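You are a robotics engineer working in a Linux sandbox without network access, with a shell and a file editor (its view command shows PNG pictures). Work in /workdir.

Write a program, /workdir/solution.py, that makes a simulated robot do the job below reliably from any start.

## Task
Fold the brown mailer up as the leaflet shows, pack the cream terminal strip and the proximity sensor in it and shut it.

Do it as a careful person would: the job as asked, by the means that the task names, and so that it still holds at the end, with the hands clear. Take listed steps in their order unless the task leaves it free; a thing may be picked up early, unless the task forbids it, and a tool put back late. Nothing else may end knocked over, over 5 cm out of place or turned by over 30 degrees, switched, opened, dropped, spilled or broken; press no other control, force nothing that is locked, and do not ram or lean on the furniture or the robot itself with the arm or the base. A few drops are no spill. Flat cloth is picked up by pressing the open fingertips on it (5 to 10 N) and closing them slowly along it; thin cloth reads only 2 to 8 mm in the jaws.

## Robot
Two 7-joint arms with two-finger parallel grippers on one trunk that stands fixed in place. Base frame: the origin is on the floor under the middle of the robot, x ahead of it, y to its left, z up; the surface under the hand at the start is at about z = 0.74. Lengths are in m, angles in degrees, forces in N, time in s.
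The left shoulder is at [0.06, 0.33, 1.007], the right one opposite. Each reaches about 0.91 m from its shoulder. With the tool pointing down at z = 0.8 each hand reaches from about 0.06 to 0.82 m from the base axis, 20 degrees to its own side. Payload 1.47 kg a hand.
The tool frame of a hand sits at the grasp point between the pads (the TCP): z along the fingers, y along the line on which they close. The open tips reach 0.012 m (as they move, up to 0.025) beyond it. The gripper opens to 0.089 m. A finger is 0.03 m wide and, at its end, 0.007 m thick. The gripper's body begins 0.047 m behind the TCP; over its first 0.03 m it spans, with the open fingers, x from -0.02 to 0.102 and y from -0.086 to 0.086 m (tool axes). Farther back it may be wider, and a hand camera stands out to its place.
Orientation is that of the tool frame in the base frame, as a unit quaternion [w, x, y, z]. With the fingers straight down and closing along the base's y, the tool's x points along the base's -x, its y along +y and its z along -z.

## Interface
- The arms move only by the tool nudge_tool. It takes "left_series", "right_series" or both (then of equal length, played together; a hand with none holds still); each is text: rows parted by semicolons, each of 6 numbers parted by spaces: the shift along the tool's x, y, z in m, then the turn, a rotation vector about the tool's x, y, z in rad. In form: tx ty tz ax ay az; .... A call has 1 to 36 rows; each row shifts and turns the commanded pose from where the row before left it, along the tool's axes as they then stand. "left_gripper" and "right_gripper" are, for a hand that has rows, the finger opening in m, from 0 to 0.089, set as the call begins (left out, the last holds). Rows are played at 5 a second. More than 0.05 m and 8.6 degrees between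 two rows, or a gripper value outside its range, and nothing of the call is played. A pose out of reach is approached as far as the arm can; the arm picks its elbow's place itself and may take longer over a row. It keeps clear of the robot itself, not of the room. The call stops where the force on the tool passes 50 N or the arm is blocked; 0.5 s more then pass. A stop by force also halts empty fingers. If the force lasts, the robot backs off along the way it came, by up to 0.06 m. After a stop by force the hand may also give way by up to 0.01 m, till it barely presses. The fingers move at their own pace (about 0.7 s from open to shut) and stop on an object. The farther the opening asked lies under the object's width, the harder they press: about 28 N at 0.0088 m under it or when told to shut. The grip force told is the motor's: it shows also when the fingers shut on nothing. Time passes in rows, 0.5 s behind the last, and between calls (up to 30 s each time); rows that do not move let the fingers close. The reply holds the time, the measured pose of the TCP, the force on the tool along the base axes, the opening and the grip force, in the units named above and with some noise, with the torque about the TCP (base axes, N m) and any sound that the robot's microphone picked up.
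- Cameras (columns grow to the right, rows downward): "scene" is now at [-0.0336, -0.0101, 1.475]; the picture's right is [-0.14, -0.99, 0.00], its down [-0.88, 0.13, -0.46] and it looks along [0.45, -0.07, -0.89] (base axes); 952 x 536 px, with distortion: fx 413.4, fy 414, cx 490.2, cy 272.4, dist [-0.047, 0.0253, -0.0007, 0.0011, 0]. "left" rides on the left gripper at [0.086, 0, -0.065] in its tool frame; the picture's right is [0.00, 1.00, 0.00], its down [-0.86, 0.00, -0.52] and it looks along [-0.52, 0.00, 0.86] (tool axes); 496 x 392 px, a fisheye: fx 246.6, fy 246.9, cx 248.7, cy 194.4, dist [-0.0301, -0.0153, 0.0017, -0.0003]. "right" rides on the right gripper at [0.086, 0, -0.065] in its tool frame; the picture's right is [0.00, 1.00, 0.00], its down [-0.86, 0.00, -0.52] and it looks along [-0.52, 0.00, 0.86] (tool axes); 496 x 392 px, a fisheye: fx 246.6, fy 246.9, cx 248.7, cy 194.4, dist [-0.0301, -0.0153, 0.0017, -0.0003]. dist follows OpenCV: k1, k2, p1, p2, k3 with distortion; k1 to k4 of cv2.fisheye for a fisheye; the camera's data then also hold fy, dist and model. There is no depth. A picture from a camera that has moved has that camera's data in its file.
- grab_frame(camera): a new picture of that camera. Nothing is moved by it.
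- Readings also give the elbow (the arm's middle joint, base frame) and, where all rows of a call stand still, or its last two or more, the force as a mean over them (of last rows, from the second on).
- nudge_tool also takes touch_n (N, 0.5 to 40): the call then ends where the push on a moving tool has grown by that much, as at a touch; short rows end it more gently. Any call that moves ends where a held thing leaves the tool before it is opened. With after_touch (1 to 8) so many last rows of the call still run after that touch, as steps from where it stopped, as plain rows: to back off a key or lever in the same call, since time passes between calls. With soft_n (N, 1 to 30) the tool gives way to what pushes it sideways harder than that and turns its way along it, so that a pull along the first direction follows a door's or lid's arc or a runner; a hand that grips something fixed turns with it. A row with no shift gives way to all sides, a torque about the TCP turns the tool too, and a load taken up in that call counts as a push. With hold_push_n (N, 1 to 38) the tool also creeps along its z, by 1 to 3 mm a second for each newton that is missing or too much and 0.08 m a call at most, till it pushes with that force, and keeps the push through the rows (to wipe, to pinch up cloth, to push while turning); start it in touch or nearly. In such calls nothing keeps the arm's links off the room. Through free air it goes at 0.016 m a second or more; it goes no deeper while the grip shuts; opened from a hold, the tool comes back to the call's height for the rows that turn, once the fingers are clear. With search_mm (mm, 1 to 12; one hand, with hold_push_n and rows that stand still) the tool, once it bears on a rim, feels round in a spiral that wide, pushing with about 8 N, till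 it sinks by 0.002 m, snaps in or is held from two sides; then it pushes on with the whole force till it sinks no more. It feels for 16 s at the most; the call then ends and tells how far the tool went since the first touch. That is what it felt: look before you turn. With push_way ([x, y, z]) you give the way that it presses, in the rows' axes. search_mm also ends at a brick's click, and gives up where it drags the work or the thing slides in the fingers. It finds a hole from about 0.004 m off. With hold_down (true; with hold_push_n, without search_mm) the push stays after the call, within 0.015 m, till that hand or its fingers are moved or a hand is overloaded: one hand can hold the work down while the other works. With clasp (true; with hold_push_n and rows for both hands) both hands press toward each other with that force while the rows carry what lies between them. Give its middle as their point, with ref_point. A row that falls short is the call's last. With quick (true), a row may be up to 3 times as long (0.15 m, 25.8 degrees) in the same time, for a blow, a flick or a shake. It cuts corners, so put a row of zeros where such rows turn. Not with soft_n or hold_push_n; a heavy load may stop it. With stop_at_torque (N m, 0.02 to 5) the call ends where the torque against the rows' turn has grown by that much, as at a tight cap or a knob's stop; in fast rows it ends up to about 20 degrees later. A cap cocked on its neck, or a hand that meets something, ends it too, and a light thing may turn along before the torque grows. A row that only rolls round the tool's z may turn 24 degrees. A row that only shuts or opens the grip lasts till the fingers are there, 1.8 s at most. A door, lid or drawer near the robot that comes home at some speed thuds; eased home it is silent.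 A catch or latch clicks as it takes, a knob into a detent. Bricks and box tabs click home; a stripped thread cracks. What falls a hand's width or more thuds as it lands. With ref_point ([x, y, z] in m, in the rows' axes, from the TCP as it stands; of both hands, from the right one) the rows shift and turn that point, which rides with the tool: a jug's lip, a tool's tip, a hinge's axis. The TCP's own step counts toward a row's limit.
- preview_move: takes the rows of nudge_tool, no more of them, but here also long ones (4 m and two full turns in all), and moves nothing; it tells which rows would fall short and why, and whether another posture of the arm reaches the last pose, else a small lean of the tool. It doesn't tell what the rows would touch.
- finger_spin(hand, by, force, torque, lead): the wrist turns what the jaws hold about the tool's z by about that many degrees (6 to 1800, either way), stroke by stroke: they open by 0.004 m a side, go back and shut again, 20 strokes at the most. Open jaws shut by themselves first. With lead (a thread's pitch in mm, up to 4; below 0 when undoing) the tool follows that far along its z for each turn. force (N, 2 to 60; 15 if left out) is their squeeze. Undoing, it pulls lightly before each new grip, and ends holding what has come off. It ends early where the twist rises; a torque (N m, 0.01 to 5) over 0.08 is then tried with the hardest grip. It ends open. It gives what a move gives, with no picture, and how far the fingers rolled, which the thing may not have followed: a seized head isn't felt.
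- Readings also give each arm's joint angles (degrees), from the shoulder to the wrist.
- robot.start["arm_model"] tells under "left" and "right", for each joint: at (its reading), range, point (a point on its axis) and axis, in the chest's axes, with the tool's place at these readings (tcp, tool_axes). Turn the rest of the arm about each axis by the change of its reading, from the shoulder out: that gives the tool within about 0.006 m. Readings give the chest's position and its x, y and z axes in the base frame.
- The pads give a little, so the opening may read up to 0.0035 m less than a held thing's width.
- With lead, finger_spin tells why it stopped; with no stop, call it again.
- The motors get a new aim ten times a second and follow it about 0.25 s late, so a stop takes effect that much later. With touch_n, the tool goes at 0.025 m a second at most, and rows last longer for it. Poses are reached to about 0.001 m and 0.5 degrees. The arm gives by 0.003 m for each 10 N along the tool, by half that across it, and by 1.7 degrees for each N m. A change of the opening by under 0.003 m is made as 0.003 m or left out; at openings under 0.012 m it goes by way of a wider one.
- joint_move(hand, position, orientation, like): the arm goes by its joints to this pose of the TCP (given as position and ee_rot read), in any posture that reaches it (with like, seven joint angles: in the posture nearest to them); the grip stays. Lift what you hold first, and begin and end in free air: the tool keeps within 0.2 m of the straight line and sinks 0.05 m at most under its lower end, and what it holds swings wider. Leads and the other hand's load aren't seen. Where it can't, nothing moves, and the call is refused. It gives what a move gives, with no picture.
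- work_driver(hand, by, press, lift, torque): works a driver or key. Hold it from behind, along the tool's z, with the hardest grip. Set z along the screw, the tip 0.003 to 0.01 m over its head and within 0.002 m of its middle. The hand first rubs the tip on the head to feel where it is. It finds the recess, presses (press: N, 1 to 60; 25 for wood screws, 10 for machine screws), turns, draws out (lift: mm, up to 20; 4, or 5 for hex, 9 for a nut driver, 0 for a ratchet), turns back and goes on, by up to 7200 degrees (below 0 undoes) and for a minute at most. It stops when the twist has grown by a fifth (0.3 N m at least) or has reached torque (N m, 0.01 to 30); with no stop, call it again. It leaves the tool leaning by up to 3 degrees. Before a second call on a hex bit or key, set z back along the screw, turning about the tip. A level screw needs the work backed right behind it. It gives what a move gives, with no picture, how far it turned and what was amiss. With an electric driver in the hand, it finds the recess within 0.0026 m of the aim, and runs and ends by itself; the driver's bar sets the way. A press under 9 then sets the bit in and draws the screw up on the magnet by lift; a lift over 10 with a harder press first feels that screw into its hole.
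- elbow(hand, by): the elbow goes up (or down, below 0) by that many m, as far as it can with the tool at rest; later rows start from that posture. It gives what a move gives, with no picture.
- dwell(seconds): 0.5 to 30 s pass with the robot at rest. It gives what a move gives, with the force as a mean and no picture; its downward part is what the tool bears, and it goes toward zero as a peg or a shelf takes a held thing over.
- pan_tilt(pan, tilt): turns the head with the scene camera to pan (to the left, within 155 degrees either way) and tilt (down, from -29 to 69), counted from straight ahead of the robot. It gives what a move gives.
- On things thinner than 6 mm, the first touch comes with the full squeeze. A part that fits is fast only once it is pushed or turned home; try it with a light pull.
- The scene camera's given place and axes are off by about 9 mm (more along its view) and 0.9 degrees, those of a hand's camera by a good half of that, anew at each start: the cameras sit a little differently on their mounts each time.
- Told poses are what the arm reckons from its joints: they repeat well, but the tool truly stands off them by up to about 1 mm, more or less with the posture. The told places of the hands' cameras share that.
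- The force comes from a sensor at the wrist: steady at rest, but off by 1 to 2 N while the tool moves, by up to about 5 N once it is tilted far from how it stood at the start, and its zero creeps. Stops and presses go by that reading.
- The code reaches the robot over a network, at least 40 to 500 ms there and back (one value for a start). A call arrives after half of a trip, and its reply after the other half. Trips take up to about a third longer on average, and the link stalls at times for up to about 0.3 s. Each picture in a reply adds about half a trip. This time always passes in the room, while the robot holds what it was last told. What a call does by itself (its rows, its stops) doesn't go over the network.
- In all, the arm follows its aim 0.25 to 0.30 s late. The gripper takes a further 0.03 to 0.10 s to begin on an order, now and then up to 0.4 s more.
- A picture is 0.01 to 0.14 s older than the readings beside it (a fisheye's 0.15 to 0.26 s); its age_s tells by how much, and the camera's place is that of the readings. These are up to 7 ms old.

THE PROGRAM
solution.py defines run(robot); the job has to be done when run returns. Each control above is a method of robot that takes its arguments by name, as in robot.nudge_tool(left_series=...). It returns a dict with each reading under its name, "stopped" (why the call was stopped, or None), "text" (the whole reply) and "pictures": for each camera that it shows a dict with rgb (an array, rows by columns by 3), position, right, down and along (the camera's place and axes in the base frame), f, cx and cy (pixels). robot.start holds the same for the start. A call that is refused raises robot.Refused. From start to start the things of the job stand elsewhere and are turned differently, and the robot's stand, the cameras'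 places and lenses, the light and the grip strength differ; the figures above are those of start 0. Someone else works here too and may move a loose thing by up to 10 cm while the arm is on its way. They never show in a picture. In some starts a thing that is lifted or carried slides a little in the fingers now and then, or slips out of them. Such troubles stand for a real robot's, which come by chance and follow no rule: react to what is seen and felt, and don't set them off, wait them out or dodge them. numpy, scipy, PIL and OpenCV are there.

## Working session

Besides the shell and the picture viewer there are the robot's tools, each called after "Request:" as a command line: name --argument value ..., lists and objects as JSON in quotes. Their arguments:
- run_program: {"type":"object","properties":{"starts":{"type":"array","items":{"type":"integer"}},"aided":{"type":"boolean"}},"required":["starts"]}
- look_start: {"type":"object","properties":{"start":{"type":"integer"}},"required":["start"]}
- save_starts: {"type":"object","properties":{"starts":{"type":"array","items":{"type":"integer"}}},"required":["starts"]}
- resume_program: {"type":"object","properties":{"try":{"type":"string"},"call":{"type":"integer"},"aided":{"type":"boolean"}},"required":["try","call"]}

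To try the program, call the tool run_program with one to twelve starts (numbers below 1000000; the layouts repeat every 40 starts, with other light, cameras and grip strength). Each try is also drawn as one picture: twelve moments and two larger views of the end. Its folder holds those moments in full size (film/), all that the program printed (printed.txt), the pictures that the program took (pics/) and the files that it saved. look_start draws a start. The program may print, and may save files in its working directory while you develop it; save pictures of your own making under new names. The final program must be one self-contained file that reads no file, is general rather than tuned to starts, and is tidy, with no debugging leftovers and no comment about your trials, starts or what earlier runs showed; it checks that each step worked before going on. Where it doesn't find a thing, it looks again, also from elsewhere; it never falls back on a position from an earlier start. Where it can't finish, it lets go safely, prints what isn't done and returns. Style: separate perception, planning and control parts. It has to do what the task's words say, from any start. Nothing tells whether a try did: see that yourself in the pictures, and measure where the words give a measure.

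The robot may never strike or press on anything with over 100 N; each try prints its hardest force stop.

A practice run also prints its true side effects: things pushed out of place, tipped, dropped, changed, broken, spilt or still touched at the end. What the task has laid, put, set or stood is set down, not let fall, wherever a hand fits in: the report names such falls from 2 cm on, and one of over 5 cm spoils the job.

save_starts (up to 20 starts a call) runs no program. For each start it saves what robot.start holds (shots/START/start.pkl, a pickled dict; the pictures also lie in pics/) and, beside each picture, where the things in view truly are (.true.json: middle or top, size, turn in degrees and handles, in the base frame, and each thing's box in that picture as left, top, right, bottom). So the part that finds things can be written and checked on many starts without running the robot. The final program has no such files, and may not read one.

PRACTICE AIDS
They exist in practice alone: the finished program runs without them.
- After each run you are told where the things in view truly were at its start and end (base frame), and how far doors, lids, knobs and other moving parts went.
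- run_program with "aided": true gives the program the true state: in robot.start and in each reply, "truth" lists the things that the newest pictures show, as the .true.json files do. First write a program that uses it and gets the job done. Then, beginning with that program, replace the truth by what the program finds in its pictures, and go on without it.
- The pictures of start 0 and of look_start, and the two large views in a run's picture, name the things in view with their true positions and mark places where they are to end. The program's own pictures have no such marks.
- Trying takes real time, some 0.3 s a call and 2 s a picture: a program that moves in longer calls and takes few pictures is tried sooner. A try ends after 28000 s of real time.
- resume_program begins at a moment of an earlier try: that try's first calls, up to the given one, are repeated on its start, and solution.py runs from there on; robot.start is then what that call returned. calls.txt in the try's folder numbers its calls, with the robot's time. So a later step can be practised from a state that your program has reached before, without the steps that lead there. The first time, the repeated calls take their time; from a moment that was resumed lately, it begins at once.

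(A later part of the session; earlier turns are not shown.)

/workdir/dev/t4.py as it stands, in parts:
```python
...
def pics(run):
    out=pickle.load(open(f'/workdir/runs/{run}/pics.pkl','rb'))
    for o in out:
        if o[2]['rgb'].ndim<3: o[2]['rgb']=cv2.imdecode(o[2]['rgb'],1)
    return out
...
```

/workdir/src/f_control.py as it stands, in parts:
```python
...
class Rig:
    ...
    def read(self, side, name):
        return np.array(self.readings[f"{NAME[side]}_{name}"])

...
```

```bash
cd /workdir; cat src/e_postures.py src/f_control.py; cat dev/hook.py; cat dev/t4.py; cat dev/c
```

```text
# ======================================================================================
# Planning: where to work, and the postures of the arms
# ======================================================================================

def choose_work_place(table, mailer):
    """A place for the mailer in easy reach, with room for its flaps, for the hands and for the drag there."""
    def area_within(points, frame, boxes):
        return np.any([within(points, frame, *box) for box in boxes], axis=0).sum() * WORKSPACE.cell ** 2

    def cost(place):
        drag = [blend(mailer.frame, place.frame, share) for share in (0.25, 0.5, 0.75)]
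        swept = sum(area_within(table.low, frame, [(64, 232), (100, 146)]) for frame in drag)
        crowded = area_within(table.low, place.frame, [(75, 245), (135, 190)]) + area_within(table.tall, place.frame, [(215, 170), (110, 330)])
        cramped = area_within(table.tall, place.frame, [(245, 200), (110, 470)])
        awkward = ((place.x - 475) / 35) ** 2 + (place.y / 90) ** 2 + ((place.yaw - place.y / 25) / 5) ** 2
        return awkward + swept / 200 + crowded / 100 + cramped / 3000

    first = max(410, table.edge + HALF_DEPTH + 22)
    return min((Mailer(x, y, yaw) for x in first + np.arange(0, 110, 12) for y in range(-180, 181, 15) for yaw in (-6, 0, 6)), key=cost)


ARM_RADII = np.array([60, 60, 62, 55, 50, 50, 55, 48, 45, 50, 42, 28])
HEAD_POST = (-70.0, 0.0, 40.0)


class Arm:
    """An arm's kinematics, for many postures at once."""

    def __init__(self, start, side):
        model = start["arm_model"][NAME[side]]
        chest = pose_of(1000 * np.array(start["chest position"]), np.array(start["chest axes"]).T)
        axes = np.array(model["axis"]) @ chest[:3, :3].T
        self.zero, self.limits = np.array(model["at"]), np.array(model["range"])
        self.points = apply(chest, 1000 * np.array(model["point"]))
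        self.axes = axes / np.linalg.norm(axes, axis=1, keepdims=True)
        self.tool = chest @ pose_of(1000 * np.array(model["tcp"]), Rotation.from_matrix(np.array(model["tool_axes"]).T).as_matrix())

    def chain(self, joints):
        """The tool's position and rotation, and the point and axis of each joint."""
        rotation, shift, points, axes = np.tile(np.eye(3), (len(joints), 1, 1)), 0, [], []
        for point, axis, change in zip(self.points, self.axes, np.radians(joints - self.zero).T):
            points.append(rotation @ point + shift)
            axes.append(rotation @ axis)
            rotation = rotation @ Rotation.from_rotvec(np.outer(change, axis)).as_matrix()
            shift = points[-1] - rotation @ point
        return rotation @ self.tool[:3, 3] + shift, rotation @ self.tool[:3, :3], np.stack(points, 1), np.stack(axes, 1)

    def solve(self, joints, pose, rounds):
        """Moves postures to a pose by the least turn of the joints, as the robot does; also gives their miss."""
        for left in range(rounds, -1, -1):
            position, rotation, points, axes = self.chain(joints)
            miss = np.c_[pose[..., :3, 3] - position, 300 * rotvec(pose[..., :3, :3] @ rotation.transpose(0, 2, 1))]
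            if not left:
                return joints, np.linalg.norm(miss, axis=1)
            effect = np.concatenate([np.cross(axes, position[:, None] - points), 300 * axes], axis=2)
            change = np.degrees(effect @ np.linalg.solve(effect.transpose(0, 2, 1) @ effect + 20 * np.eye(6), miss[..., None]))[..., 0]
            change /= np.maximum(1, abs(change).max(axis=1, keepdims=True) / 20)
            joints = np.clip(joints + change, *self.limits.T)

    def postures(self, pose):
        """A spread of the postures that reach a pose without the upper arm twisted round."""
        seeds = [(shoulder, 20, twist, 100, forearm, 70, roll) for shoulder in range(-90, 91, 30)
                 for twist in (-70, -25, 25, 70) for forearm in (-60, 60) for roll in (-110, 0, 110)]
        joints, miss = self.solve(np.array(seeds, float), pose, 25)
        joints = joints[(miss < 1) & (abs(joints[:, 2]) < 85)]
        return joints[np.unique(np.round(joints / 25), axis=0, return_index=True)[1]]

    def balls(self, joints):
        """The middles of the balls, of ARM_RADII, that stand for the arm from the upper arm to the camera."""
        position, rotation, points, axes = self.chain(joints)
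        shoulder, upper, elbow, wrist = points[:, 0], points[:, 2], points[:, 3], points[:, 4]
        fore = wrist + axes[:, 4] * ((elbow - wrist) * axes[:, 4]).sum(axis=1, keepdims=True)
        hand = [position + rotation @ spot for spot in ((0, 0, -247), (0, 0, -175), (0, 0, -100), (0, 0, -35), (88, 0, -82))]
        return np.stack([(shoulder + upper) / 2, upper, elbow, 0.8 * fore + 0.2 * wrist, 0.55 * fore + 0.45 * wrist,
                         0.3 * fore + 0.7 * wrist, wrist, *hand], axis=1)


@dataclass(frozen=True)
class Option:
    """A way, with the arm's posture at home as it sets out and its posture at work, before it leaves."""
    cost: float
    way: dict
    at_home: np.ndarray
    at_work: np.ndarray


def least_cost(options):
    return min((option.cost for option in options), default=np.inf)


class Planner:
    """Chooses among ways, and the posture in which to begin one, by following them through in thought."""

    def __init__(self, start):
        self.arms = {side: Arm(start, side) for side in NAME}
        self.room, self.middle = (-650.0, 650.0), 0.0
        posts = [((*arm.points[0, :2], 68.0), TABLE_Z + 290) for arm in self.arms.values()] + [(HEAD_POST, TABLE_Z + 760)]
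        self.body = np.array([(x, y, z, radius) for (x, y, radius), top in posts for z in np.arange(TABLE_Z, top, 55)])

    def home(self, side, rotation):
        """The hand's pose out at its own side, where the arm can change its posture freely."""
        y = np.clip(side * max(300, side * self.middle + 390), self.room[0] + 240, self.room[1] - 240)
        return pose_of((*((410, y) + 120 * rotation[:2, 2]), TABLE_Z + 320), rotation)

    def wants(self, side, joints, other):
        """How near postures come to the robot itself, the table and its ends, and the joints' limits."""
        arm = self.arms[side]
        balls = arm.balls(joints)
        others = np.c_[self.arms[-side].balls(other[None])[0], ARM_RADII]

        def clearance(things, first):
            distance = np.linalg.norm(balls[:, first:, None] - things[:, :3], axis=3)
            return (distance - ARM_RADII[first:, None] - things[:, 3]).min(axis=(1, 2))

        low, high = self.room
        inside = (np.minimum(balls[..., 1] - low, high - balls[..., 1]) - ARM_RADII).min(axis=1)
        height = (balls[:, :7, 2] - ARM_RADII[:7]).min(axis=1) - TABLE_Z
        margin = np.minimum(joints - arm.limits[:, 0], arm.limits[:, 1] - joints).min(axis=1)
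        return np.c_[(50 - clearance(self.body, 2)) / 25, (45 - clearance(others, 0)) / 12, (40 - inside) / 20,
                     (150 - height) / 50, (20 - margin) / 8, (45 - joints[:, 3]) / 15, (25 - joints[:, 5]) / 15]

    def strain(self, side, joints, other):
        return (np.maximum(self.wants(side, joints, other), 0) ** 2).sum(axis=1)

    def stages(self, side, start, joints, count):
        """Even stages from start to each of several postures, with the tool on a straight line: poses, postures, misses."""
        arm, shares = self.arms[side], np.linspace(0, 1, count + 1)[:, None, None]
        between = (start + shares * (joints - start)).reshape(-1, 7)
        position, rotation = arm.chain(between)[:2]
        first, *_, last = position.reshape(count + 1, -1, 3)
        poses = np.tile(np.eye(4), (len(between), 1, 1))
        poses[:, :3, :3], poses[:, :3, 3] = rotation, (first + shares * (last - first)).reshape(-1, 3)
        return poses, *arm.solve(between, poses, 4)

    def swing(self, side, start, joints, other):
        """The cost of going by the joints from start to each of several postures."""
        _, stages, miss = self.stages(side, start, joints, 8)
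        strain = (self.strain(side, stages, other) + 2 * miss).reshape(-1, len(joints))
        return strain.max(axis=0) - strain[0] + np.linalg.norm(joints - start, axis=1) / 1000

    def follow(self, side, joints, start, poses, other):
        """Takes several postures from the pose start through others: their worst strain, their travel, their ends."""
        worst, travel = np.zeros((2, len(joints)))
        for pose in densify(start, poses, 40, 10):
            moved, miss = self.arms[side].solve(joints, pose, 3)
            travel += np.linalg.norm(moved - joints, axis=1)
            joints = moved
            worst = np.maximum(worst, self.strain(side, joints, other) + 2 * miss)
        return worst, travel, joints

    def options(self, side, ways, frame, start, others):
        """The options for going one of the ways from the posture start, best first; earlier ways are liked better.

        others tells how the other arm stands, from which leg on; None names the way out from home.
        """
        found = []
        for number, way in enumerate(ways):
            legs = {name: [frame @ pose for pose in leg] for name, leg in way.items()}
            first, *_, last = sum(legs.values(), [])
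            pose, other = self.home(side, first[:3, :3]), others[None]
            at_home = at_work = joints = self.arms[side].postures(pose)
            if not len(at_home):
                continue
            costs, worst = self.swing(side, start, at_home, other) + number / 2, 0
            for name, leg in {**legs, "home": [self.home(side, last[:3, :3])]}.items():
                other, at_work = others.get(name, other), joints if name == "leave" else at_work
                strain, travel, joints = self.follow(side, joints, pose, leg, other)
                costs, worst, pose = costs + travel / 600, np.maximum(worst, strain), leg[-1]
            found += [Option(cost, way, *postures) for cost, *postures in zip(costs + worst, at_home, at_work)]
        return sorted(found, key=lambda option: option.cost)

    def making_room(self, side, options, ways, frame, other):
        """The best of a holding hand's options, ranked together with what the other hand has to do beside it."""
        def cost(holding, parked):
            return least_cost(self.options(-side, ways, frame, other, {None: holding, UNHELD: parked}))

        ranked, unhindered = [], options and cost(options[0].at_home, options[0].at_home)
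        for option in options[:10]:
            if option.cost + unhindered + 1.5 < least_cost(ranked):
                ranked.append(replace(option, cost=option.cost + cost(option.at_work, option.at_home)))
        return sorted(ranked, key=lambda option: option.cost)


# ======================================================================================
# Control
# ======================================================================================

ROWS_A_CALL = 36


class Rig:
    """Turns poses into the robot's calls and keeps its latest readings."""

    def __init__(self, robot):
        self.robot, self.readings, self.clicks = robot, robot.start, 0
        self.aims = {side: self.pose(side) for side in NAME}

    def read(self, side, name):
        return np.array(self.readings[f"{NAME[side]}_{name}"])

    def pose(self, side):
        w, x, y, z = self.read(side, "ee_rot")
        return pose_of(1000 * self.read(side, "position"), Rotation.from_quat([x, y, z, w]).as_matrix())

    def opening(self, side):
        return 1000 * float(self.read(side, "opening"))

    def force(self, side):
        return self.read(side, "wrist_force")

    def joints(self, side):
        return self.read(side, "joint angles")

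    def call(self, control, **arguments):
        """Runs one of the robot's controls and gives why it stopped, or None."""
        try:
            self.readings = getattr(self.robot, control)(**arguments)
        except self.robot.Refused as refusal:
            raise Failed(f"the robot refused {control}: {refusal}") from refusal
        self.clicks += sum(line.count("click") for line in self.readings["text"].splitlines() if line.startswith("heard"))
        return self.readings["stopped"]

    def picture(self, camera):
        return self.robot.grab_frame(camera=camera)["pictures"][camera]

    def wait(self, seconds):
        self.call("dwell", seconds=seconds)

    def settle(self, side):
        """Reckons further rows from where the tool is measured to be."""
        self.aims[side] = self.pose(side)

    def play(self, side, poses, grip=None, **options):
        """Plays one row for each pose and gives why the hand stopped, or None."""
        if grip is not None:
            options[f"{NAME[side]}_gripper"] = grip / 1000
        for first in range(0, len(poses), ROWS_A_CALL):
            part = poses[first:first + ROWS_A_CALL]
            steps = [np.linalg.solve(before, after) for before, after in zip([self.aims[side]] + part, part)]
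            rows = [" ".join(f"{value:.6f}" for value in (*step[:3, 3] / 1000, *rotvec(step[:3, :3]))) for step in steps]
            stopped = self.call("nudge_tool", **{f"{NAME[side]}_series": "; ".join(rows)}, **options)
            self.aims[side] = part[-1]
            if "out of reach" in self.readings["text"]:
                stopped = stopped or (gap(self.pose(side), part[-1])[0] > 10 and "the pose is out of reach")
                self.settle(side)
            if stopped:
                self.settle(side)
                return stopped
        return None

    def move(self, side, poses, grip=None, step=20.0, turn_step=6.0):
        """Goes through poses. A flap that leaves the open jaws is no reason to stop."""
        way = densify(self.aims[side], poses, step, turn_step)
        for _ in range(3):
            stopped = self.play(side, way, grip)
            if not stopped:
                return
            if "left the tool" not in stopped:
                break
            nearest = int(np.argmin([sum(gap(self.aims[side], pose)) for pose in way]))
            way = densify(self.aims[side], way[nearest:], step + 1, turn_step + 1)
        raise Failed(f"the {NAME[side]} hand was held up: {stopped}")

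    def grip(self, side, opening):
        self.play(side, [self.aims[side]] * 2, opening)

    def touch(self, side, poses, force, step=2.5):
        """Goes gently through poses till the push has grown by force; tells whether it did."""
        return bool(self.play(side, densify(self.aims[side], poses, step, 3), touch_n=force))

    def push(self, side, poses, force, way, **options):
        """Plays rows while the tool keeps up a push along a way given in the base frame."""
        along = self.aims[side][:3, :3].T @ way / np.linalg.norm(way)
        return self.play(side, poses, hold_push_n=float(force), push_way=along.tolist(), **options)

    def press_down(self, side, force):
        """Keeps pressing down where the tool is, while the other hand works."""
        self.push(side, [self.aims[side]] * 5, force, (0, 0, -1), hold_down=True)
        self.settle(side)

    def swing(self, side, pose, joints):
        """Goes to a pose by the joints, into the posture nearest to the one given."""
        x, y, z, w = Rotation.from_matrix(pose[:3, :3]).as_quat().tolist()
        stopped = self.call("joint_move", hand=NAME[side], position=(pose[:3, 3] / 1000).tolist(),
                            orientation=[w, x, y, z], like=joints.tolist())
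        self.settle(side)
        if stopped:
            raise Failed(f"the {NAME[side]} arm was held up: {stopped}")


class Trip:
    """A hand on a way, which is laid out in a frame."""

    def __init__(self, rig, side, way, frame):
        self.rig, self.side, self.way, self.frame = rig, side, way, frame

    def poses(self, *legs):
        return [self.frame @ pose for leg in legs for pose in self.way[leg]]

    def go(self, *legs, **options):
        self.rig.move(self.side, self.poses(*legs), **options)

    def grip(self, opening):
        """Sets the jaws and gives the opening that they come to."""
        self.rig.grip(self.side, opening)
        return self.rig.opening(self.side)

    def touch(self, leg, force):
        """Feels along a leg; gives how far above its end the touch came, or None."""
        poses = self.poses(leg)
        if self.rig.touch(self.side, poses, force):
            return self.rig.pose(self.side)[2, 3] - poses[-1][2, 3]
        return None


# ---- dev only
import pickle, sys, time, base64, traceback
np.set_printoptions(suppress=True, precision=1, linewidth=200)
SHORT = {'front wall':'F','back wall':'B','left front ear':'lfe','right front ear':'rfe','left back ear':'lbe','right back ear':'rbe','left outer wall':'lo','right outer wall':'ro','left wall top':'lt','right wall top':'rt','left inner wall':'li','right inner wall':'ri','lid':'lid','left lid wing':'lw','right lid wing':'rw','tuck flap':'tuck'}
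class D: job = None; lines = []; truth = {}; states = {}; shown = {}; n = 0; base = 0; pics = []; joints = []
def log(*a): D.lines.append(' '.join(str(v) for v in a))
def take(rep):
    for t in rep.get('truth') or []: D.truth[t['name']] = t
def tstate(full=False):
    m = D.truth.get('brown mailer')
    if not m: return ''
    s = 'T(%.0f %.0f z%.0f y%.1f t%.0f)' % (1000 * m['centre'][0], 1000 * m['centre'][1], 1000 * m['centre'][2] - 741, (m['yaw'] + 180) % 180 - 90, m['tilt'])
    for k, v in SHORT.items():
        t = D.truth.get('brown mailer ' + k)
        if t and (abs(t['now'] - D.shown.get(v, 0)) > 1.5 or (full and abs(t['now']) > 1.5)):
            s += ' %s=%.0f' % (v, t['now']); D.shown[v] = t['now']
    for k in ('cream terminal strip', 'proximity sensor'):
        t = D.truth.get(k)
        if t and (np.abs(np.array(t['centre']) - D.shown.get(k, 0)).max() > .0025):
            s += ' %s(%.0f %.0f z%.0f y%.0f t%.0f)' % (k.split()[-1], *(1000 * np.array(t['centre']) - (0, 0, 740)), t['yaw'], t['tilt']); D.shown[k] = np.array(t['centre'])
    return s
def where():
    names = []
    f = sys._getframe(2)
    while f and len(names) < 9:
        me = f.f_locals.get('self')
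        if isinstance(me, Trip) and f.f_code.co_name in ('go', 'touch'): names.append('+'.join(f.f_locals.get('legs') or [f.f_locals.get('leg')]))
        elif isinstance(me, Job): names.append(f.f_code.co_name); break
        f = f.f_back
    return '/'.join(reversed(names))
_call = Rig.call
def call(self, control, **a):
    try: r = _call(self, control, **a)
    except Failed as f: log('REFUSED', f); raise
    finally: D.n += 1
    take(self.readings)
    side = LEFT if ('left_series' in a or a.get('hand') == 'left') else RIGHT if ('right_series' in a or a.get('hand') == 'right') else getattr(D, 'side', LEFT)
    D.side = side
    p = self.pose(side); tip = apply(p, (0, 0, finger_length(min(self.opening(side), 89))))
    fr = D.job.mailer.frame if D.job and D.job.mailer else np.eye(4)
    heard = [l for l in self.readings['text'].splitlines() if l.startswith('heard')]
    log('%3d %5.0fs %-26s %s %-4s p%s o%.1f f%s' % (D.base + D.n, self.readings['time_s'], where(), NAME[side][0], control[:4], apply(np.linalg.inv(fr), tip), self.opening(side), fr[:3, :3].T @ self.force(side)), tstate(), ('STOP ' + str(r)[:60]) if r else '', *heard)
    D.joints.append((D.base + D.n, side, self.joints(side).round().tolist()))
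    if 'out of reach' in self.readings['text']: log('       REACH', self.joints(LEFT), self.joints(RIGHT), [l for l in self.readings['text'].splitlines() if 'reach' in l])
    return r
Rig.call = call
def picture(self, camera):
    rep = self.robot.grab_frame(camera=camera); D.n += 1; take(rep)
    D.pics.append((D.base + D.n, camera, {k: (cv2.imencode('.jpg', np.asarray(v), [1, 97, cv2.IMWRITE_JPEG_SAMPLING_FACTOR, cv2.IMWRITE_JPEG_SAMPLING_FACTOR_444])[1] if k == 'rgb' else v) for k, v in rep['pictures'][camera].items()}, dict(D.truth), D.job.mailer, where(), {s: (self.pose(s), self.opening(s)) for s in NAME}))
    return rep['pictures'][camera]
Rig.picture = picture
_find = Job.find_mailer
def find(self, *a, **k):
    t = time.process_time(); r = _find(self, *a, **k); m = self.mailer; T = D.truth.get('brown mailer')
    err = ' err(%.1f %.1f %.1f)' % (m.x - 1000 * T['centre'][0], m.y - 1000 * T['centre'][1], m.yaw - ((T['yaw'] + 180) % 180 - 90)) if T else ''
    log('%3d    FIND %.1f %.1f %.1f moved %.1f%s ag %.2f cpu %.1f' % (D.base + D.n, m.x, m.y, m.yaw, r, err, D.ag, time.process_time() - t), ' '.join('%s=%.0f' % (c, m.folds[c]) for c in self.loose), tstate())
    return r
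Job.find_mailer = find
_ag = Sight.agreement
def ag(self, *a):
    D.ag = _ag(self, *a); return D.ag
Sight.agreement = ag
_opt = Job.options
def options(self, side, ways, *a, **k):
    t = time.process_time(); o = _opt(self, side, ways, *a, **k)
    if o: log('       PLAN', NAME[side], 'way', [w is o[0].way for w in ways].index(True), 'cost %.1f' % o[0].cost, o[0].at_home.round(), 'cpu %.1f' % (time.process_time() - t))
    return o
Job.options = options
_mp = match_part
def match_part(image, plan, part, looks):
    r = _mp(image, plan, part, looks); T = [t for k, t in D.truth.items() if k.endswith(part.name)]
    err = ' err(%.1f %.1f %.1f)' % (r[1] - 1000 * T[0]['centre'][0], r[2] - 1000 * T[0]['centre'][1], (r[3] - T[0]['yaw'] + 90) % 180 - 90) if T else ''
    log('       PART', part.name, 'score %.2f at %.0f %.0f %.0f' % r, err, 'local', apply(np.linalg.inv(D.job.mailer.frame), (r[1], r[2], 740))[:2])
    return r
def wrap(name):
    f = getattr(Job, name)
    def g(self, *a, **k):
        if name in SKIP: return
        log('==', name, a); r = f(self, *a, **k)
        m = self.mailer
        D.states[name] = (D.base + D.n, self.sight.mounts, self.sight.casts, (m.x, m.y, m.yaw, m.folds), vars(self.table), self.planner.middle, self.planner.room)
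        log('== done', name, 'call', D.base + D.n, tstate(True))
        if name == UNTIL: raise Failed('dev stop')
        return r
    setattr(Job, name, g)
STEPS = [n for n in ('survey', 'raise_front_wall', 'raise_back_wall', 'fold_sides', 'pack', 'fold_flaps', 'shut') if hasattr(Job, n)]
SKIP = STEPS[:STEPS.index(AFTER) + 1] if AFTER else []
for n in STEPS: wrap(n)
_init = Job.__init__
def init(self, robot):
    if AFTER:
        model, st = pickle.loads(base64.b64decode(STATE))
        robot.start.update({k: v for k, v in model.items() if k not in robot.start or k == 'arm_model'})
    _init(self, robot); D.job = self; take(robot.start)
    D.model = {k: robot.start[k] for k in ('arm_model', 'chest position', 'chest axes')}
    if AFTER:
        D.base, self.sight.mounts, self.sight.casts, m, t, self.planner.middle, self.planner.room = st
        self.mailer, self.table = Mailer(*m), Table(**t); self.loose = ('back',) if 'wall' in AFTER else () if AFTER == 'survey' else ('lid',)
Job.__init__ = init
_run = run
def run(robot):
    try: _run(robot)
    except Exception: log(traceback.format_exc()); print(traceback.format_exc()[-600:])
    finally:
        open('log.txt', 'w').write('\n'.join(D.lines) + '\n')
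        pickle.dump((D.model, D.states), open('states.pkl', 'wb'))
        pickle.dump([(n, c, p, t, m and (m.x, m.y, m.yaw, m.folds), w, h) for n, c, p, t, m, w, h in D.pics], open('pics.pkl', 'wb'))
        pickle.dump(D.joints, open('joints.pkl', 'wb'))
import pickle,json,glob,time,sys
exec(''.join(open(f).read() for f in sorted(glob.glob('/workdir/src/[a-f]_*.py'))))
np.set_printoptions(suppress=True,precision=1,linewidth=200)
def load(run,after=None):
    model,states=pickle.load(open(f'/workdir/runs/{run}/states.pkl','rb'))
    st=states[after] if after else list(states.values())[-1]
    S=Sight(); S.mounts,S.casts=st[1],st[2]; P=Planner(model); P.middle,P.room=st[5],st[6]
    return S,P,Mailer(*st[3]),Table(**st[4])
def pics(run):
    out=pickle.load(open(f'/workdir/runs/{run}/pics.pkl','rb'))
    for o in out:
        if o[2]['rgb'].ndim<3: o[2]['rgb']=cv2.imdecode(o[2]['rgb'],1)
    return out
def overlay(S,view,m,zoom=2):
    im=cv2.resize((255*(view.rgb[...,::-1]/255)**.7).astype(np.uint8),None,fx=zoom,fy=zoom,interpolation=cv2.INTER_CUBIC)
    nums,hits,nor=S.match_outline(view,m,3)
    for rim in m.rims((1.5,)):
        cv2.polylines(im,[np.round(16*(zoom*(view.project(rim,S.mounts[view.camera])+.5)-.5)).astype(np.int32)],True,(0,255,255),1,cv2.LINE_AA,4)
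    for h in hits: cv2.circle(im,tuple(np.round(zoom*(h+.5)-.5).astype(int).tolist()),1,(0,0,255),-1)
    return im
def plain(p,zoom=1): return cv2.resize((255*(np.asarray(p['rgb'])[...,::-1]/255)**.7).astype(np.uint8),None,fx=zoom,fy=zoom,interpolation=cv2.INTER_CUBIC)
#!/bin/bash
cut -c1-${1:-200} | sed 's/ nudg / /; s/STOP stopped in row/STOP r/; s/ (left hand)//; s/ (right hand)//; s/: the force on the tool chan.*//; s/: the fo.*//; s/  */ /g'
```

```bash
cd /workdir; ls runs | tail -12; grep -n "roll_in" runs/047_start8/log.txt | dev/c 220 | tail -32
```

```text
045_start13
045_start16
045_start30
045_start6
045_start8
046_start13
047_start13
047_start16
047_start20
047_start25
047_start6
047_start8
173:161 426s roll_in r p[ 51. -84.5 204.4] o2.9 f[ 0.3 -0.1 1. ] T(436 -76 z21 y-6.0 t13) ro=13 
174:162 428s roll_in/approach l p[ -5.1 254.5 48.4] o0.0 f[0.2 0.2 0.5] T(436 -76 z21 y-6.0 t13) 
175:163 430s roll_in/under l p[ -5.7 191.5 52.9] o0.0 f[0.3 0.3 0.1] T(435 -76 z21 y-6.0 t13) lo=4 lt=2 li=2 
176:164 432s roll_in r p[ 51.9 -40.9 196.9] o2.9 f[ 0.4 -1.7 4.5] T(433 -74 z1 y-6.0 t0) B=87 lo=28 lt=8 li=7 lid=4 
177:165 435s roll_in/raise l p[ -5.7 139.4 98.8] o0.0 f[0.3 0.7 0.6] T(432 -74 z0 y-6.0 t0) lbe=86 lo=63 
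178:166 436s roll_in l p[ -5.7 160.7 75.1] o59.5 f[0.6 1.1 0.3] T(432 -74 z1 y-6.0 t0) lt=6 
179:167 441s roll_in/over l p[-4.5 69.3 58.7] o59.5 f[-0. 1. 1.9] T(431 -74 z0 y-6.0 t0) lfe=90 lbe=90 lo=90 lt=79 li=11 
180:168 452s roll_in l dwel p[-4.6 69.3 58.7] o59.5 f[0.8 0.4 1.6] T(431 -74 z0 y-6.0 t0) 
181:169 453s roll_in l p[-4.9 68.7 43.6] o59.5 f[0.4 0.2 2.4] T(431 -74 z0 y-6.0 t0) lt=93 li=14 tuck=2 
182:170 454s roll_in l p[-4.8 69.5 40.2] o54.9 f[ 0.5 -1.2 2. ] T(432 -73 z0 y-6.0 t0) lt=95 li=19 
183:171 456s roll_in l p[-4.9 71.5 36.3] o47.6 f[0. 0.8 3. ] T(432 -73 z0 y-6.0 t0) lt=97 li=26 
184:172 457s roll_in l p[-5.2 73.6 31.2] o42.1 f[-0.1 -0.4 1.5] T(432 -73 z1 y-6.0 t0) li=35 STOP r 2: the held thing left the tool; 
185:173 458s roll_in l p[-5.1 74.6 30.3] o42.1 f[-0.3 -0.7 2.7] T(432 -73 z1 y-6.0 t0) 
186:174 459s roll_in l p[-4.8 78.1 26.2] o35.1 f[-0.5 -1.1 2.4] T(432 -73 z1 y-7.0 t0) lt=99 li=48 
187:175 461s roll_in l p[-4.9 81.6 23.5] o30.4 f[ 0.4 -1.3 1.6] T(432 -73 z1 y-7.0 t0) li=56 lid=3 
188:176 462s roll_in l p[-5.1 83.2 23.7] o24.7 f[ 0.3 -2.6 1.7] T(432 -72 z1 y-7.0 t0) li=61 
189:177 463s roll_in l p[-4.6 86.3 25.1] o22.1 f[ 0.4 -2.5 2.3] T(432 -71 z1 y-7.0 t0) lt=91 li=73 
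190:178 465s roll_in l p[-5.5 89.8 26.5] o14.8 f[ 0. -1.4 1.9] T(432 -71 z1 y-7.0 t1) lt=73 li=101 
191:179 466s roll_in l p[-4.6 89.8 25.9] o18.5 f[0.3 0.2 0.4] T(431 -73 z1 y-6.0 t0) 
192:180 467s roll_in l p[-4.7 89.6 26.3] o10.4 f[-0.2 -0.1 1. ] T(431 -73 z1 y-6.0 t0) lt=69 li=109 
193:181 468s roll_in l p[-4.5 90. 26.1] o21.6 f[0.1 0.1 0.4] T(431 -73 z1 y-6.0 t0) 
194:182 469s roll_in l p[-4.6 89.6 87.5] o21.6 f[0.4 0. 0.2] T(431 -73 z1 y-6.0 t0) 
195:183 471s roll_in/clear l p[-14.7 90. 83. ] o0.0 f[0.1 0.3 0.6] T(431 -73 z1 y-6.0 t0) 
196:184 473s roll_in/press l p[-14.1 88.9 70.1] o0.0 f[ 0.2 -0.1 1.2] T(432 -73 z1 y-6.0 t0) STOP r 9
```

```bash
cd /workdir; grep -n "roll_in" runs/047_start13/log.txt | dev/c 220 | tail -50
```

```text
176:164 456s roll_in r p[ 50.3 -86. 203. ] o2.7 f[0.6 0.4 1. ] T(472 -75 z21 y-2.0 t13) ro=13 
177:165 460s roll_in/approach l p[ -5.9 256.3 48.8] o0.0 f[ 0.1 -0.3 -1.1] T(472 -76 z21 y-2.0 t13) 
178:166 462s roll_in/under l p[ -6.5 192.4 52.8] o0.0 f[-0. 0.3 -1.1] T(472 -76 z21 y-2.0 t13) lo=4 lt=2 li=2 
179:167 464s roll_in r p[ 51. -41.4 196.3] o2.7 f[ 0.3 -0.9 4.9] T(471 -72 z1 y-2.0 t0) B=88 lo=29 lt=8 li=6 
180:168 468s roll_in/raise l p[ -5.8 141.4 98. ] o0.0 f[ 0.1 0.5 -0.8] T(471 -72 z1 y-2.0 t0) lbe=87 lo=63 lid=4 
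181:169 469s roll_in l p[ -6.1 162.6 75.3] o59.7 f[-0. 0.5 -0.7] T(471 -72 z1 y-2.0 t0) 
182:170 474s roll_in/over l p[-6.1 71.4 58.5] o60.0 f[0.2 0.6 1. ] T(470 -73 z0 y-2.0 t0) lfe=90 lbe=90 lo=90 lt=78 li=12 
183:171 485s roll_in l dwel p[-6.2 71.1 58. ] o59.7 f[0.3 0.2 0.6] T(470 -73 z0 y-2.0 t0) lt=80 li=10 
184:172 486s roll_in l p[-6.3 70.5 43.1] o59.7 f[ 0.4 -0.3 1. ] T(470 -73 z0 y-2.0 t0) lt=95 li=12 
185:173 488s roll_in l p[-6.5 71.2 39.3] o54.9 f[ 0.7 -0.1 1.5] T(470 -72 z0 y-2.0 t0) lt=97 li=17 
186:174 488s roll_in l p[-6.5 72.8 35.6] o49.2 f[ 0.2 -1.2 1.7] T(470 -72 z0 y-2.0 t0) li=24 
187:175 489s roll_in l p[-6.8 75.2 30. ] o42.3 f[ 0.2 -1.6 1.2] T(470 -72 z0 y-2.0 t0) li=35 
188:176 490s roll_in l p[-6.4 78.7 27.2] o34.8 f[-0.1 -0.3 2.3] T(470 -72 z0 y-2.0 t0) lt=99 li=45 
189:177 492s roll_in l p[-6.5 82.2 23.5] o29.1 f[ 0.7 -2.1 1. ] T(470 -72 z0 y-2.0 t0) li=55 
190:178 493s roll_in l p[-6.4 84.1 23.1] o24.9 f[ 1. -2.4 -0.1] T(470 -71 z1 y-2.0 t0) li=61 
191:179 495s roll_in l p[-6.8 87. 24.4] o23.1 f[ 0.7 -3. -0.2] T(470 -70 z1 y-2.0 t0) lt=95 li=68 
192:180 496s roll_in l p[-6.6 89.8 25.5] o20.4 f[ 0.1 -2.5 -0.7] T(470 -69 z2 y-2.0 t1) lt=86 li=79 
193:181 497s roll_in l p[-6.5 90.3 25.9] o20.4 f[ 0.9 -2.9 -0.4] T(470 -68 z1 y-2.0 t0) 
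194:182 498s roll_in l p[-6.1 90.7 26.2] o17.7 f[-0. 0.2 1.4] T(470 -69 z1 y-2.0 t0) lt=79 li=90 
195:183 500s roll_in l p[-5.9 90.3 25.9] o18.9 f[-0.1 -0.2 1.6] T(470 -69 z1 y-2.0 t0) lt=82 li=86 
196:184 501s roll_in l p[-6.5 91. 26. ] o12.0 f[-0. 1. 0.] T(470 -71 z1 y-2.0 t0) lt=69 li=107 
197:185 502s roll_in l p[-6.6 90.3 26.2] o17.7 f[ 0.2 -0.4 -0.4] T(470 -72 z1 y-2.0 t0) li=109 
198:186 504s roll_in l p[-6.7 90.9 26.2] o9.3 f[ 0. 1.7 -0.3] T(470 -72 z1 y-2.0 t0) 
199:187 505s roll_in l p[-6.6 90.9 26.1] o21.6 f[ 0.2 -0.5 -0.5] T(470 -72 z1 y-2.0 t0) lt=78 li=101 
200:188 506s roll_in l p[-6.2 90.4 87.4] o21.6 f[ 0.2 -0.5 -0.3] T(470 -72 z1 y-2.0 t0) 
201:189 508s roll_in/clear l p[-15.8 90.5 82.3] o0.0 f[ 0.4 -0.4 0. ] T(470 -72 z0 y-2.0 t0) 
202:190 510s roll_in/press l p[-16.5 89. 68. ] o0.0 f[-4.2 4.2 15.5] T(470 -72 z0 y-2.0 t0) lt=86 li=93 heard: click, click
221:207 543s roll_in l p[-58. 34.7 46.6] o2.7 f[ 0. -0.3 -1.3] T(470 -69 z23 y-2.0 t13) 
222:208 546s roll_in/approach r p[ -20.5 -255.3 47.4] o0.0 f[ 0.8 -0.2 0.6] T(471 -69 z23 y-2.0 t13) 
223:209 548s roll_in/under r p[ -20.8 -192.7 52.1] o0.0 f[ 0.6 -0.7 0.3] T(471 -69 z23 y-2.0 t13) ro=3 
224:210 550s roll_in l p[-57.9 26.9 30.5] o2.7 f[ 0.3 -0.3 -0.1] T(470 -71 z1 y-2.0 t0) ro=27 rt=8 ri=7 
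225:211 553s roll_in/raise r p[ -20.8 -140.2 98.3] o0.0 f[ 0.9 -1.3 -0.2] T(470 -71 z1 y-2.0 t0) rfe=87 ro=62 
226:212 554s roll_in r p[ -20.8 -162.3 75.7] o59.1 f[ 0.7 -1.2 0.2] T(470 -71 z1 y-2.0 t0) rbe=86 rt=6 ri=5 
227:213 559s roll_in/over r p[-20.1 -69.7 58.4] o59.7 f[ 0. -1.3 2.1] T(471 -71 z1 y-2.0 t0) rfe=90 rbe=90 ro=90 rt=83 ri=11 
228:214 569s roll_in r dwel p[-20.2 -70.2 58.3] o59.7 f[ 0.3 -1.2 1.8] T(471 -71 z1 y-2.0 t0) 
229:215 571s roll_in r p[-20.1 -69.6 43.1] o59.7 f[ 0.6 -0.3 1.9] T(470 -71 z1 y-2.0 t0) rt=99 
230:216 572s roll_in r p[-20.1 -71. 39.6] o55.2 f[0.4 1.4 2.2] T(470 -72 z1 y-2.0 t0) ri=19 
231:217 573s roll_in r p[-19.8 -72.5 35.4] o49.5 f[-0. 1.3 2.1] T(470 -71 z1 y-2.0 t0) ri=28 
232:218 574s roll_in r p[-19.9 -75.6 30.9] o41.7 f[0.4 0.4 2.9] T(470 -71 z1 y-2.0 t0) ri=41 
233:219 575s roll_in r p[-20.4 -79. 26.5] o35.1 f[0.7 0.8 2.5] T(470 -71 z1 y-2.0 t0) ri=52 
234:220 576s roll_in r p[-20.2 -81.6 24.8] o29.7 f[-0.8 2.3 3.7] T(470 -72 z1 y-2.0 t0) ri=60 
235:221 577s roll_in r p[-20.4 -81.8 25.5] o24.0 f[-0. 4.4 3.6] T(470 -73 z1 y-2.0 t0) ri=63 
236:222 579s roll_in r p[-20.6 -83.6 25.4] o22.5 f[0.7 6.1 2.6] T(470 -74 z1 y-2.0 t0) rt=92 ri=71 
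237:223 580s roll_in r p[-20.6 -88.5 27.3] o10.5 f[0.1 3.9 3.5] T(470 -73 z1 y-2.0 t0) rt=69 ri=110 
238:224 582s roll_in r p[-20.7 -88.2 26.9] o17.7 f[ 0.3 -0.2 0.7] T(471 -71 z1 y-2.0 t0) rt=80 ri=99 
239:225 583s roll_in r p[-20.9 -87.4 27. ] o9.6 f[-0.2 1.8 0.7] T(471 -72 z1 y-2.0 t0) heard: click, click
240:226 585s roll_in r p[-21. -88.5 27. ] o21.6 f[0.2 0. 0.7] T(471 -71 z1 y-2.0 t0) 
241:227 586s roll_in r p[-19.5 -90.5 87.5] o21.6 f[ 0.2 -0.1 0.6] T(470 -71 z1 y-2.0 t0) 
242:228 587s roll_in/clear r p[-15. -90. 85.7] o0.0 f[ 0. -0.2 0.7] T(470 -71 z1 y-2.0 t0) 
243:229 590s roll_in/press r p[-14.3 -89.4 70.3] o0.0 f[-6.9 -0.4 18.3] T(471 -71 z1 y-2.0 t0) 
```

```bash
cd /workdir; tail -8 runs/047_start8/log.txt | cut -c1-260; ls runs/047_start8 runs/047_start8/film; grep -h "roll_in/press\|click" runs/04[57]_*/log.txt | dev/c 170
```

```text
179   466s roll_in                    l nudg p[-4.6 89.8 25.9] o18.5 f[0.3 0.2 0.4] T(431 -73 z1 y-6.0 t0) 
180   467s roll_in                    l nudg p[-4.7 89.6 26.3] o10.4 f[-0.2 -0.1  1. ] T(431 -73 z1 y-6.0 t0) lt=69 li=109 
181   468s roll_in                    l nudg p[-4.5 90.  26.1] o21.6 f[0.1 0.1 0.4] T(431 -73 z1 y-6.0 t0) 
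182   469s roll_in                    l nudg p[-4.6 89.6 87.5] o21.6 f[0.4 0.  0.2] T(431 -73 z1 y-6.0 t0) 
183   471s roll_in/clear              l nudg p[-14.7  90.   83. ] o0.0 f[0.1 0.3 0.6] T(431 -73 z1 y-6.0 t0) 
184   473s roll_in/press              l nudg p[-14.1  88.9  70.1] o0.0 f[ 0.2 -0.1  1.2] T(432 -73 z1 y-6.0 t0) STOP stopped in row 9 (left hand): the force on the tool changed 
185   474s let_go/leave               l nudg p[-15.7  91.  112.3] o0.0 f[0.2 0.1 0.5] T(432 -74 z1 y-6.0 t0) 
186   477s go_home                    l nudg p[-40.7 381.5 297.1] o0.0 f[ 0.1 -0.1  0.5] T(432 -74 z1 y-6.0 t0) ro=1 
runs/047_start8:
calls.txt
film
film.png
joints.pkl
log.txt
pics
pics.pkl
printed.txt
solution.py
states.pkl

runs/047_start8/film:
00_0s.png
01_15s.png
02_56s.png
03_71s.png
04_94s.png
05_161s.png
06_180s.png
07_249s.png
08_283s.png
09_334s.png
10_441s.png
11_477s.png
176 469s roll_in l p[-18.5 90.9 25.8] o17.7 f[ 1.9 0.2 -0.2] T(490 -1 z0 y-3.0 t0) lt=80 li=99 heard: click, click
181 477s roll_in/press l p[-13.1 89.9 70.6] o0.0 f[-4.8 0.8 17.7] T(490 -2 z0 y-3.0 t0) lt=86 li=93 
219 555s roll_in/press r p[-14. -89. 70.5] o0.0 f[-6.2 -1.9 18. ] T(489 -2 z1 y-3.0 t0) rt=87 ri=93 heard: click, click
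177 465s roll_in l p[-4.6 90.2 25.6] o18.3 f[-0.6 -0. 0. ] T(469 -78 z1 y-2.0 t0) lt=80 li=99 heard: click, click
182 473s roll_in/press l p[-13.9 88.4 68.1] o0.0 f[-4.1 3.9 16.9] T(469 -78 z0 y-2.0 t0) lt=86 li=93 
216 546s roll_in r p[-21.5 -90.9 26.2] o9.7 f[ 0.3 0.1 -0.1] T(470 -79 z1 y-2.0 t0) heard: click, click
220 553s roll_in/press r p[-15.3 -90.5 71. ] o0.0 f[-0.3 1.2 2.4] T(470 -79 z1 y-2.0 t0) rt=87 ri=92 STOP r 9
177 477s roll_in r p[-19.3 -90. 26.2] o17.5 f[-1. 0.2 0.2] T(423 12 z1 y7.0 t0) F=87 rt=80 ri=99 heard: click, click
182 486s roll_in/press r p[-13.2 -89.7 70.9] o0.0 f[-0.8 0.2 2.5] T(427 12 z1 y7.0 t0) rt=92 ri=87 STOP r 9
217 564s roll_in l p[-4.9 89.8 26.1] o17.5 f[0.5 0. 0.2] T(429 12 z1 y7.0 t0) lt=80 li=99 heard: click, click
222 572s roll_in/press l p[-14.5 88.1 67.9] o0.0 f[-1.8 4.1 17.1] T(429 12 z0 y7.0 t0) lt=90 li=90 
211 520s roll_in/press l p[-15.3 89.5 70.8] o0.0 f[-1.9 1.9 13.9] T(431 -72 z0 y0.0 t0) F=88 lt=81 li=99 heard: click, click
190 510s roll_in/press l p[-16.5 89. 68. ] o0.0 f[-4.2 4.2 15.5] T(470 -72 z0 y-2.0 t0) lt=86 li=93 heard: click, click
225 583s roll_in r p[-20.9 -87.4 27. ] o9.6 f[-0.2 1.8 0.7] T(471 -72 z1 y-2.0 t0) heard: click, click
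229 590s roll_in/press r p[-14.3 -89.4 70.3] o0.0 f[-6.9 -0.4 18.3] T(471 -71 z1 y-2.0 t0) 
178 482s roll_in l p[-19.5 89.7 26.1] o17.7 f[1.9 0.5 0. ] T(493 -2 z0 y0.0 t0) F=87 lt=80 li=99 heard: click, click
183 490s roll_in/press l p[-12.8 89.2 70.5] o0.0 f[-2.7 0.3 15. ] T(493 -2 z0 y0.0 t0) lt=84 li=95 
217 564s roll_in r p[-21. -90.9 25.3] o17.7 f[ 0.4 -0.2 -0.2] T(492 -1 z1 y0.0 t0) rt=80 ri=99 heard: click, click
222 572s roll_in/press r p[-14.7 -89.7 70.9] o0.0 f[-0.1 -0.6 2.1] T(492 -1 z1 y0.0 t0) rt=86 ri=93 STOP r 9
187 552s roll_in/clear l p[-15.6 90.1 82.4] o0.0 f[ 1.1 -0.3 -0.1] T(441 -42 z1 y0.0 t0) heard: click, click
188 555s roll_in/press l p[-15.3 88.9 67.9] o0.0 f[-2.4 4.5 16.7] T(442 -42 z0 y0.0 t0) F=88 lt=87 li=93 
222 640s roll_in r p[-20.1 -89.8 26.5] o17.7 f[ 0.1 -2.3 0.8] T(443 -41 z1 y0.0 t0) rt=80 ri=99 heard: click, click
227 650s roll_in/press r p[-13.5 -89.1 71.1] o0.0 f[-1. -2.6 3.3] T(443 -41 z1 y0.0 t0) rt=88 ri=91 STOP r 9
177 462s roll_in r p[ -4.4 -89.3 25.9] o17.7 f[ 0.2 0.1 -0.1] T(450 16 z1 y0.0 t0) rt=80 ri=99 heard: click, click
182 470s roll_in/press r p[-14.6 -88.1 67.8] o0.0 f[-4.4 -3.8 17.5] T(450 16 z0 y0.0 t0) rt=88 ri=92 
217 542s roll_in l p[-4.3 89.4 26.8] o9.5 f[-0.3 -0.7 0. ] T(451 16 z1 y0.0 t0) heard: click, click
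221 548s roll_in/press l p[-14.1 88.1 68.6] o0.0 f[-2.5 1.6 16.1] T(451 16 z1 y0.0 t0) lt=85 li=94 
194 532s roll_in/press r p[-13.9 -88.4 68.1] o0.0 f[-3.2 -3.2 15.4] T(427 12 z0 y7.0 t0) rt=85 ri=94 heard: click, click
228 610s roll_in l p[-4.5 90.1 25.9] o17.5 f[ 0.1 -0. 0.5] T(430 12 z1 y7.0 t0) lt=80 li=99 heard: click, click
233 618s roll_in/press l p[-14.6 87.8 68.1] o0.0 f[-2.9 2.2 16.9] T(430 12 z1 y7.0 t0) lt=86 li=94 
184 473s roll_in/press l p[-14.1 88.9 70.1] o0.0 f[ 0.2 -0.1 1.2] T(432 -73 z1 y-6.0 t0) STOP r 9
```

```bash
cd /workdir; cat > dev/v1.py <<'E'
exec(open('/workdir/dev/t4.py').read())
run=sys.argv[1]
P=pics(run)
for n,c,p,t,m,w,h in P:
    if any(k in w for k in ('pack','pick','lay','part')): print(n,c,w,end=' | ')
E
python3 dev/v1.py 047_start13; echo; sed -n '/== pack/,/== done pack/p' runs/047_start13/log.txt | dev/c 190
```

```text
== pack ()
236 FIND 471.9 -72.3 -1.8 moved 0.1 err(0.9 -1.3 0.2) ag 0.94 cpu 0.3 lid=3 T(471 -71 z0 y-2.0 t0)
 PART terminal strip score 0.93 at 362 170 270 err(2.5 -1.0 -2.0) local [-116.8 238.9]
 PLAN left way 1 cost 1.5 [ 44. -29. -29. 125. -25. 85. -69.] cpu 0.3
238 607s swing l join p[-74.1 414.8 295.9] o36.0 f[ 0.4 -0.2 -0.3] T(471 -71 z0 y-2.0 t0) 
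239 609s set_out l p[-74.3 414.9 298.9] o57.9 f[ 0.5 -0.3 -0.3] T(471 -71 z0 y-2.0 t0) 
240 611s pick_up/hover l p[-118.4 238.9 123.8] o57.9 f[ 0.3 0. -0.4] T(471 -71 z0 y-2.0 t0) 
241 612s look l dwel p[-118.2 239.2 124. ] o57.9 f[ 0.6 -0.2 -0.4] T(471 -71 z0 y-2.0 t0) 
 PART terminal strip score 0.91 at 358 175 272 err(-1.5 4.0 -0.5) local [-120.9 243.8]
243 615s pick_up l p[-122.5 243.6 38.9] o57.9 f[ 0.7 -0.4 0. ] T(471 -71 z0 y-2.0 t0) 
244 616s look l dwel p[-122.7 243.4 39.1] o57.9 f[ 0.5 -0.5 0. ] T(471 -71 z0 y-2.0 t0) 
246 618s pick_up l p[-122.4 243.9 8.8] o57.9 f[ 0.5 -0.3 -0.2] T(471 -71 z0 y-2.0 t0) 
247 620s pick_up l p[-122.1 244.2 5.8] o30.0 f[ 0.7 -0.3 -0.2] T(471 -71 z0 y-2.0 t0) strip(357 171 z8 y-89 t0) 
248 622s lay_in l p[-122.8 244.9 93.5] o30.0 f[ 0.6 -0.5 -0.4] T(471 -71 z0 y-2.0 t0) strip(357 172 z96 y-89 t0) 
249 623s look l dwel p[-122.9 244.9 93.2] o30.0 f[ 0.7 -0.5 -0.4] T(471 -71 z0 y-2.0 t0) 
251 627s lay_in l p[-12.4 243.8 93.7] o30.0 f[ 0.4 -0.2 -0.5] T(471 -71 z0 y-2.0 t0) strip(463 172 z96 y178 t0) 
252 628s look l dwel p[-12.8 244. 93.2] o30.0 f[ 0.3 -0.2 -0.6] T(471 -71 z0 y-2.0 t0) 
254 FIND 471.9 -72.3 -1.8 moved 0.1 err(0.9 -1.3 0.2) ag 0.94 cpu 0.3 lid=3 T(471 -71 z0 y-2.0 t0)
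255 632s lay_in l p[-3.5 22.8 93.8] o30.0 f[ 0.8 0.1 -0.8] T(471 -71 z0 y-2.0 t0) strip(465 -50 z96 y178 t0) 
256 633s look l dwel p[-3.6 23.4 93.6] o30.0 f[ 0.4 0. -0.6] T(471 -71 z0 y-2.0 t0) 
258 635s lay_in l p[ 2.3 24. 24.2] o30.0 f[ 0.4 -0.1 -0.4] T(471 -71 z0 y-2.0 t0) strip(471 -49 z26 y178 t0) 
259 636s look l dwel p[ 2.3 23.2 23.5] o30.0 f[ 0.6 0.2 -0.7] T(471 -71 z0 y-2.0 t0) 
261 639s lay_in/touch l p[ 2.3 22.5 8.9] o30.0 f[0.3 0. 0.2] T(471 -71 z0 y-2.0 t0) strip(470 -50 z11 y178 t0) STOP r 8
262 640s lay_in l p[ 2.1 22.6 9.6] o38.7 f[ 0.3 -0.1 -0.3] T(471 -71 z0 y-2.0 t0) 
263 643s lay_in/leave l p[-11. 23.7 118.8] o38.7 f[-0. 0.3 -0.5] T(471 -71 z0 y-2.0 t0) 
264 644s look l dwel p[-10.8 23.8 118.4] o38.7 f[ 0.2 0.2 -0.6] T(471 -71 z0 y-2.0 t0) 
266 647s pack/inspect l p[ 93.2 1.5 266.5] o87.6 f[ 0.4 0.3 -0.3] T(471 -71 z0 y-2.0 t0) 
267 648s look l dwel p[ 92.8 1.5 266.4] o87.6 f[ 0.1 0.1 -0.4] T(471 -71 z0 y-2.0 t0) 
269 652s go_home l p[-44.8 384.5 308.7] o87.6 f[ 0.5 0.2 -0.6] T(471 -71 z0 y-2.0 t0) 
270 FIND 471.8 -72.3 -1.8 moved 0.1 err(0.8 -1.3 0.2) ag 0.94 cpu 0.3 lid=3 T(471 -71 z0 y-2.0 t0)
 PART proximity sensor score 0.85 at 360 -430 268 err(1.0 1.0 -4.5) local [-100.7 -360.9]
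 PLAN right way 0 cost 1.0 [ 68. -55. -53. 120. -52. 103. -67.] cpu 0.3
272 656s swing r join p[ -23.2 -409. 296. ] o0.0 f[-0.2 0.1 0.5] T(471 -71 z0 y-2.0 t0) 
273 658s swing r join p[ -49. -424.6 295.3] o0.0 f[-0.1 0.4 0.5] T(471 -71 z0 y-2.0 t0) 
274 660s set_out r p[ -49.3 -423.7 298.8] o57.9 f[-0.3 0.4 0.6] T(471 -71 z0 y-2.0 t0) 
275 662s pick_up/hover r p[-102.2 -354.3 124.1] o57.9 f[0.1 0.2 0.5] T(471 -71 z0 y-2.0 t0) 
276 663s look r dwel p[-101.9 -354.3 124.6] o57.9 f[0.1 0.3 0.6] T(471 -71 z0 y-2.0 t0) 
 PART proximity sensor score 0.86 at 360 -432 274 err(1.0 -1.0 1.5) local [-100.6 -362.9]
278 665s pick_up r p[-103.1 -356.7 39.1] o57.9 f[-0.1 0.2 0.3] T(471 -71 z0 y-2.0 t0) 
279 666s look r dwel p[-102.9 -356.7 39.6] o57.9 f[0.1 0.4 0.4] T(471 -71 z0 y-2.0 t0) 
281 668s pick_up r p[-102.6 -357.2 9.7] o57.9 f[-0.2 0.5 0.5] T(471 -71 z0 y-2.0 t0) 
282 670s pick_up r p[-102.7 -357.8 6.3] o27.6 f[-0.3 0.4 0.5] T(471 -71 z0 y-2.0 t0) 
283 672s lay_in r p[-102.6 -357.3 94. ] o27.6 f[-0.2 0.4 0.3] T(471 -71 z0 y-2.0 t0) sensor(358 -431 z100 y-85 t0) 
284 673s look r dwel p[-102.7 -357.2 93.7] o27.6 f[-0. 0.4 0. ] T(471 -71 z0 y-2.0 t0) 
286 676s lay_in r p[ -17.8 -300.2 93.7] o27.6 f[ 0.1 0.2 -0.1] T(471 -71 z0 y-2.0 t0) sensor(449 -371 z99 y-1 t0) 
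287 677s look r dwel p[ -17.9 -300.1 93.2] o27.6 f[-0.1 0.2 -0.2] T(471 -71 z0 y-2.0 t0) 
289 FIND 471.9 -72.4 -1.7 moved 0.2 err(0.9 -1.4 0.3) ag 0.94 cpu 0.3 lid=3 T(471 -71 z0 y-2.0 t0)
290 683s lay_in r p[ -9.4 -24.6 92. ] o27.6 f[0.2 0.2 0. ] T(471 -71 z0 y-2.0 t0) sensor(466 -96 z98 y-1 t0) 
291 684s look r dwel p[ -9.6 -24.8 92. ] o27.6 f[0.2 0.1 0.1] T(471 -71 z0 y-2.0 t0) 
293 686s lay_in r p[ -3.8 -25.1 22.3] o27.6 f[0.2 0. 0. ] T(471 -71 z0 y-2.0 t0) sensor(472 -97 z28 y-1 t0) 
294 687s look r dwel p[ -3.9 -25.2 22.6] o27.6 f[0.2 0. 0. ] T(471 -71 z0 y-2.0 t0) 
296 689s lay_in/touch r p[ -3.5 -24.7 9.6] o27.6 f[ 0. -0.1 0.9] T(471 -71 z0 y-2.0 t0) sensor(472 -97 z15 y-1 t0) STOP r 8
297 691s lay_in r p[ -3.7 -24.7 10.2] o36.3 f[0.1 0. 0.3] T(471 -71 z0 y-2.0 t0) 
298 693s lay_in/leave r p[-17.6 -23.6 119. ] o36.3 f[ 0.4 -0.3 0.1] T(471 -71 z0 y-2.0 t0) 
299 694s look r dwel p[-17.7 -23.4 118.7] o36.3 f[0.3 0.1 0.3] T(471 -71 z0 y-2.0 t0) 
301 697s pack/inspect r p[ 91.8 1.6 266. ] o88.5 f[-0.1 0.5 0.5] T(471 -71 z0 y-2.0 t0) 
302 698s look r dwel p[ 92.1 1.4 266.1] o87.9 f[0.1 0.2 0.4] T(471 -71 z0 y-2.0 t0) 
304 701s go_home r p[ -21.4 -394.6 308.2] o87.9 f[0.2 0.3 0.3] T(471 -71 z0 y-2.0 t0) 
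== done pack call 304 T(471 -71 z0 y-2.0 t0) F=90 B=89 lfe=90 rfe=90 lbe=90 rbe=90 lo=90 ro=90 lt=86 rt=81 li=93 ri=98
```

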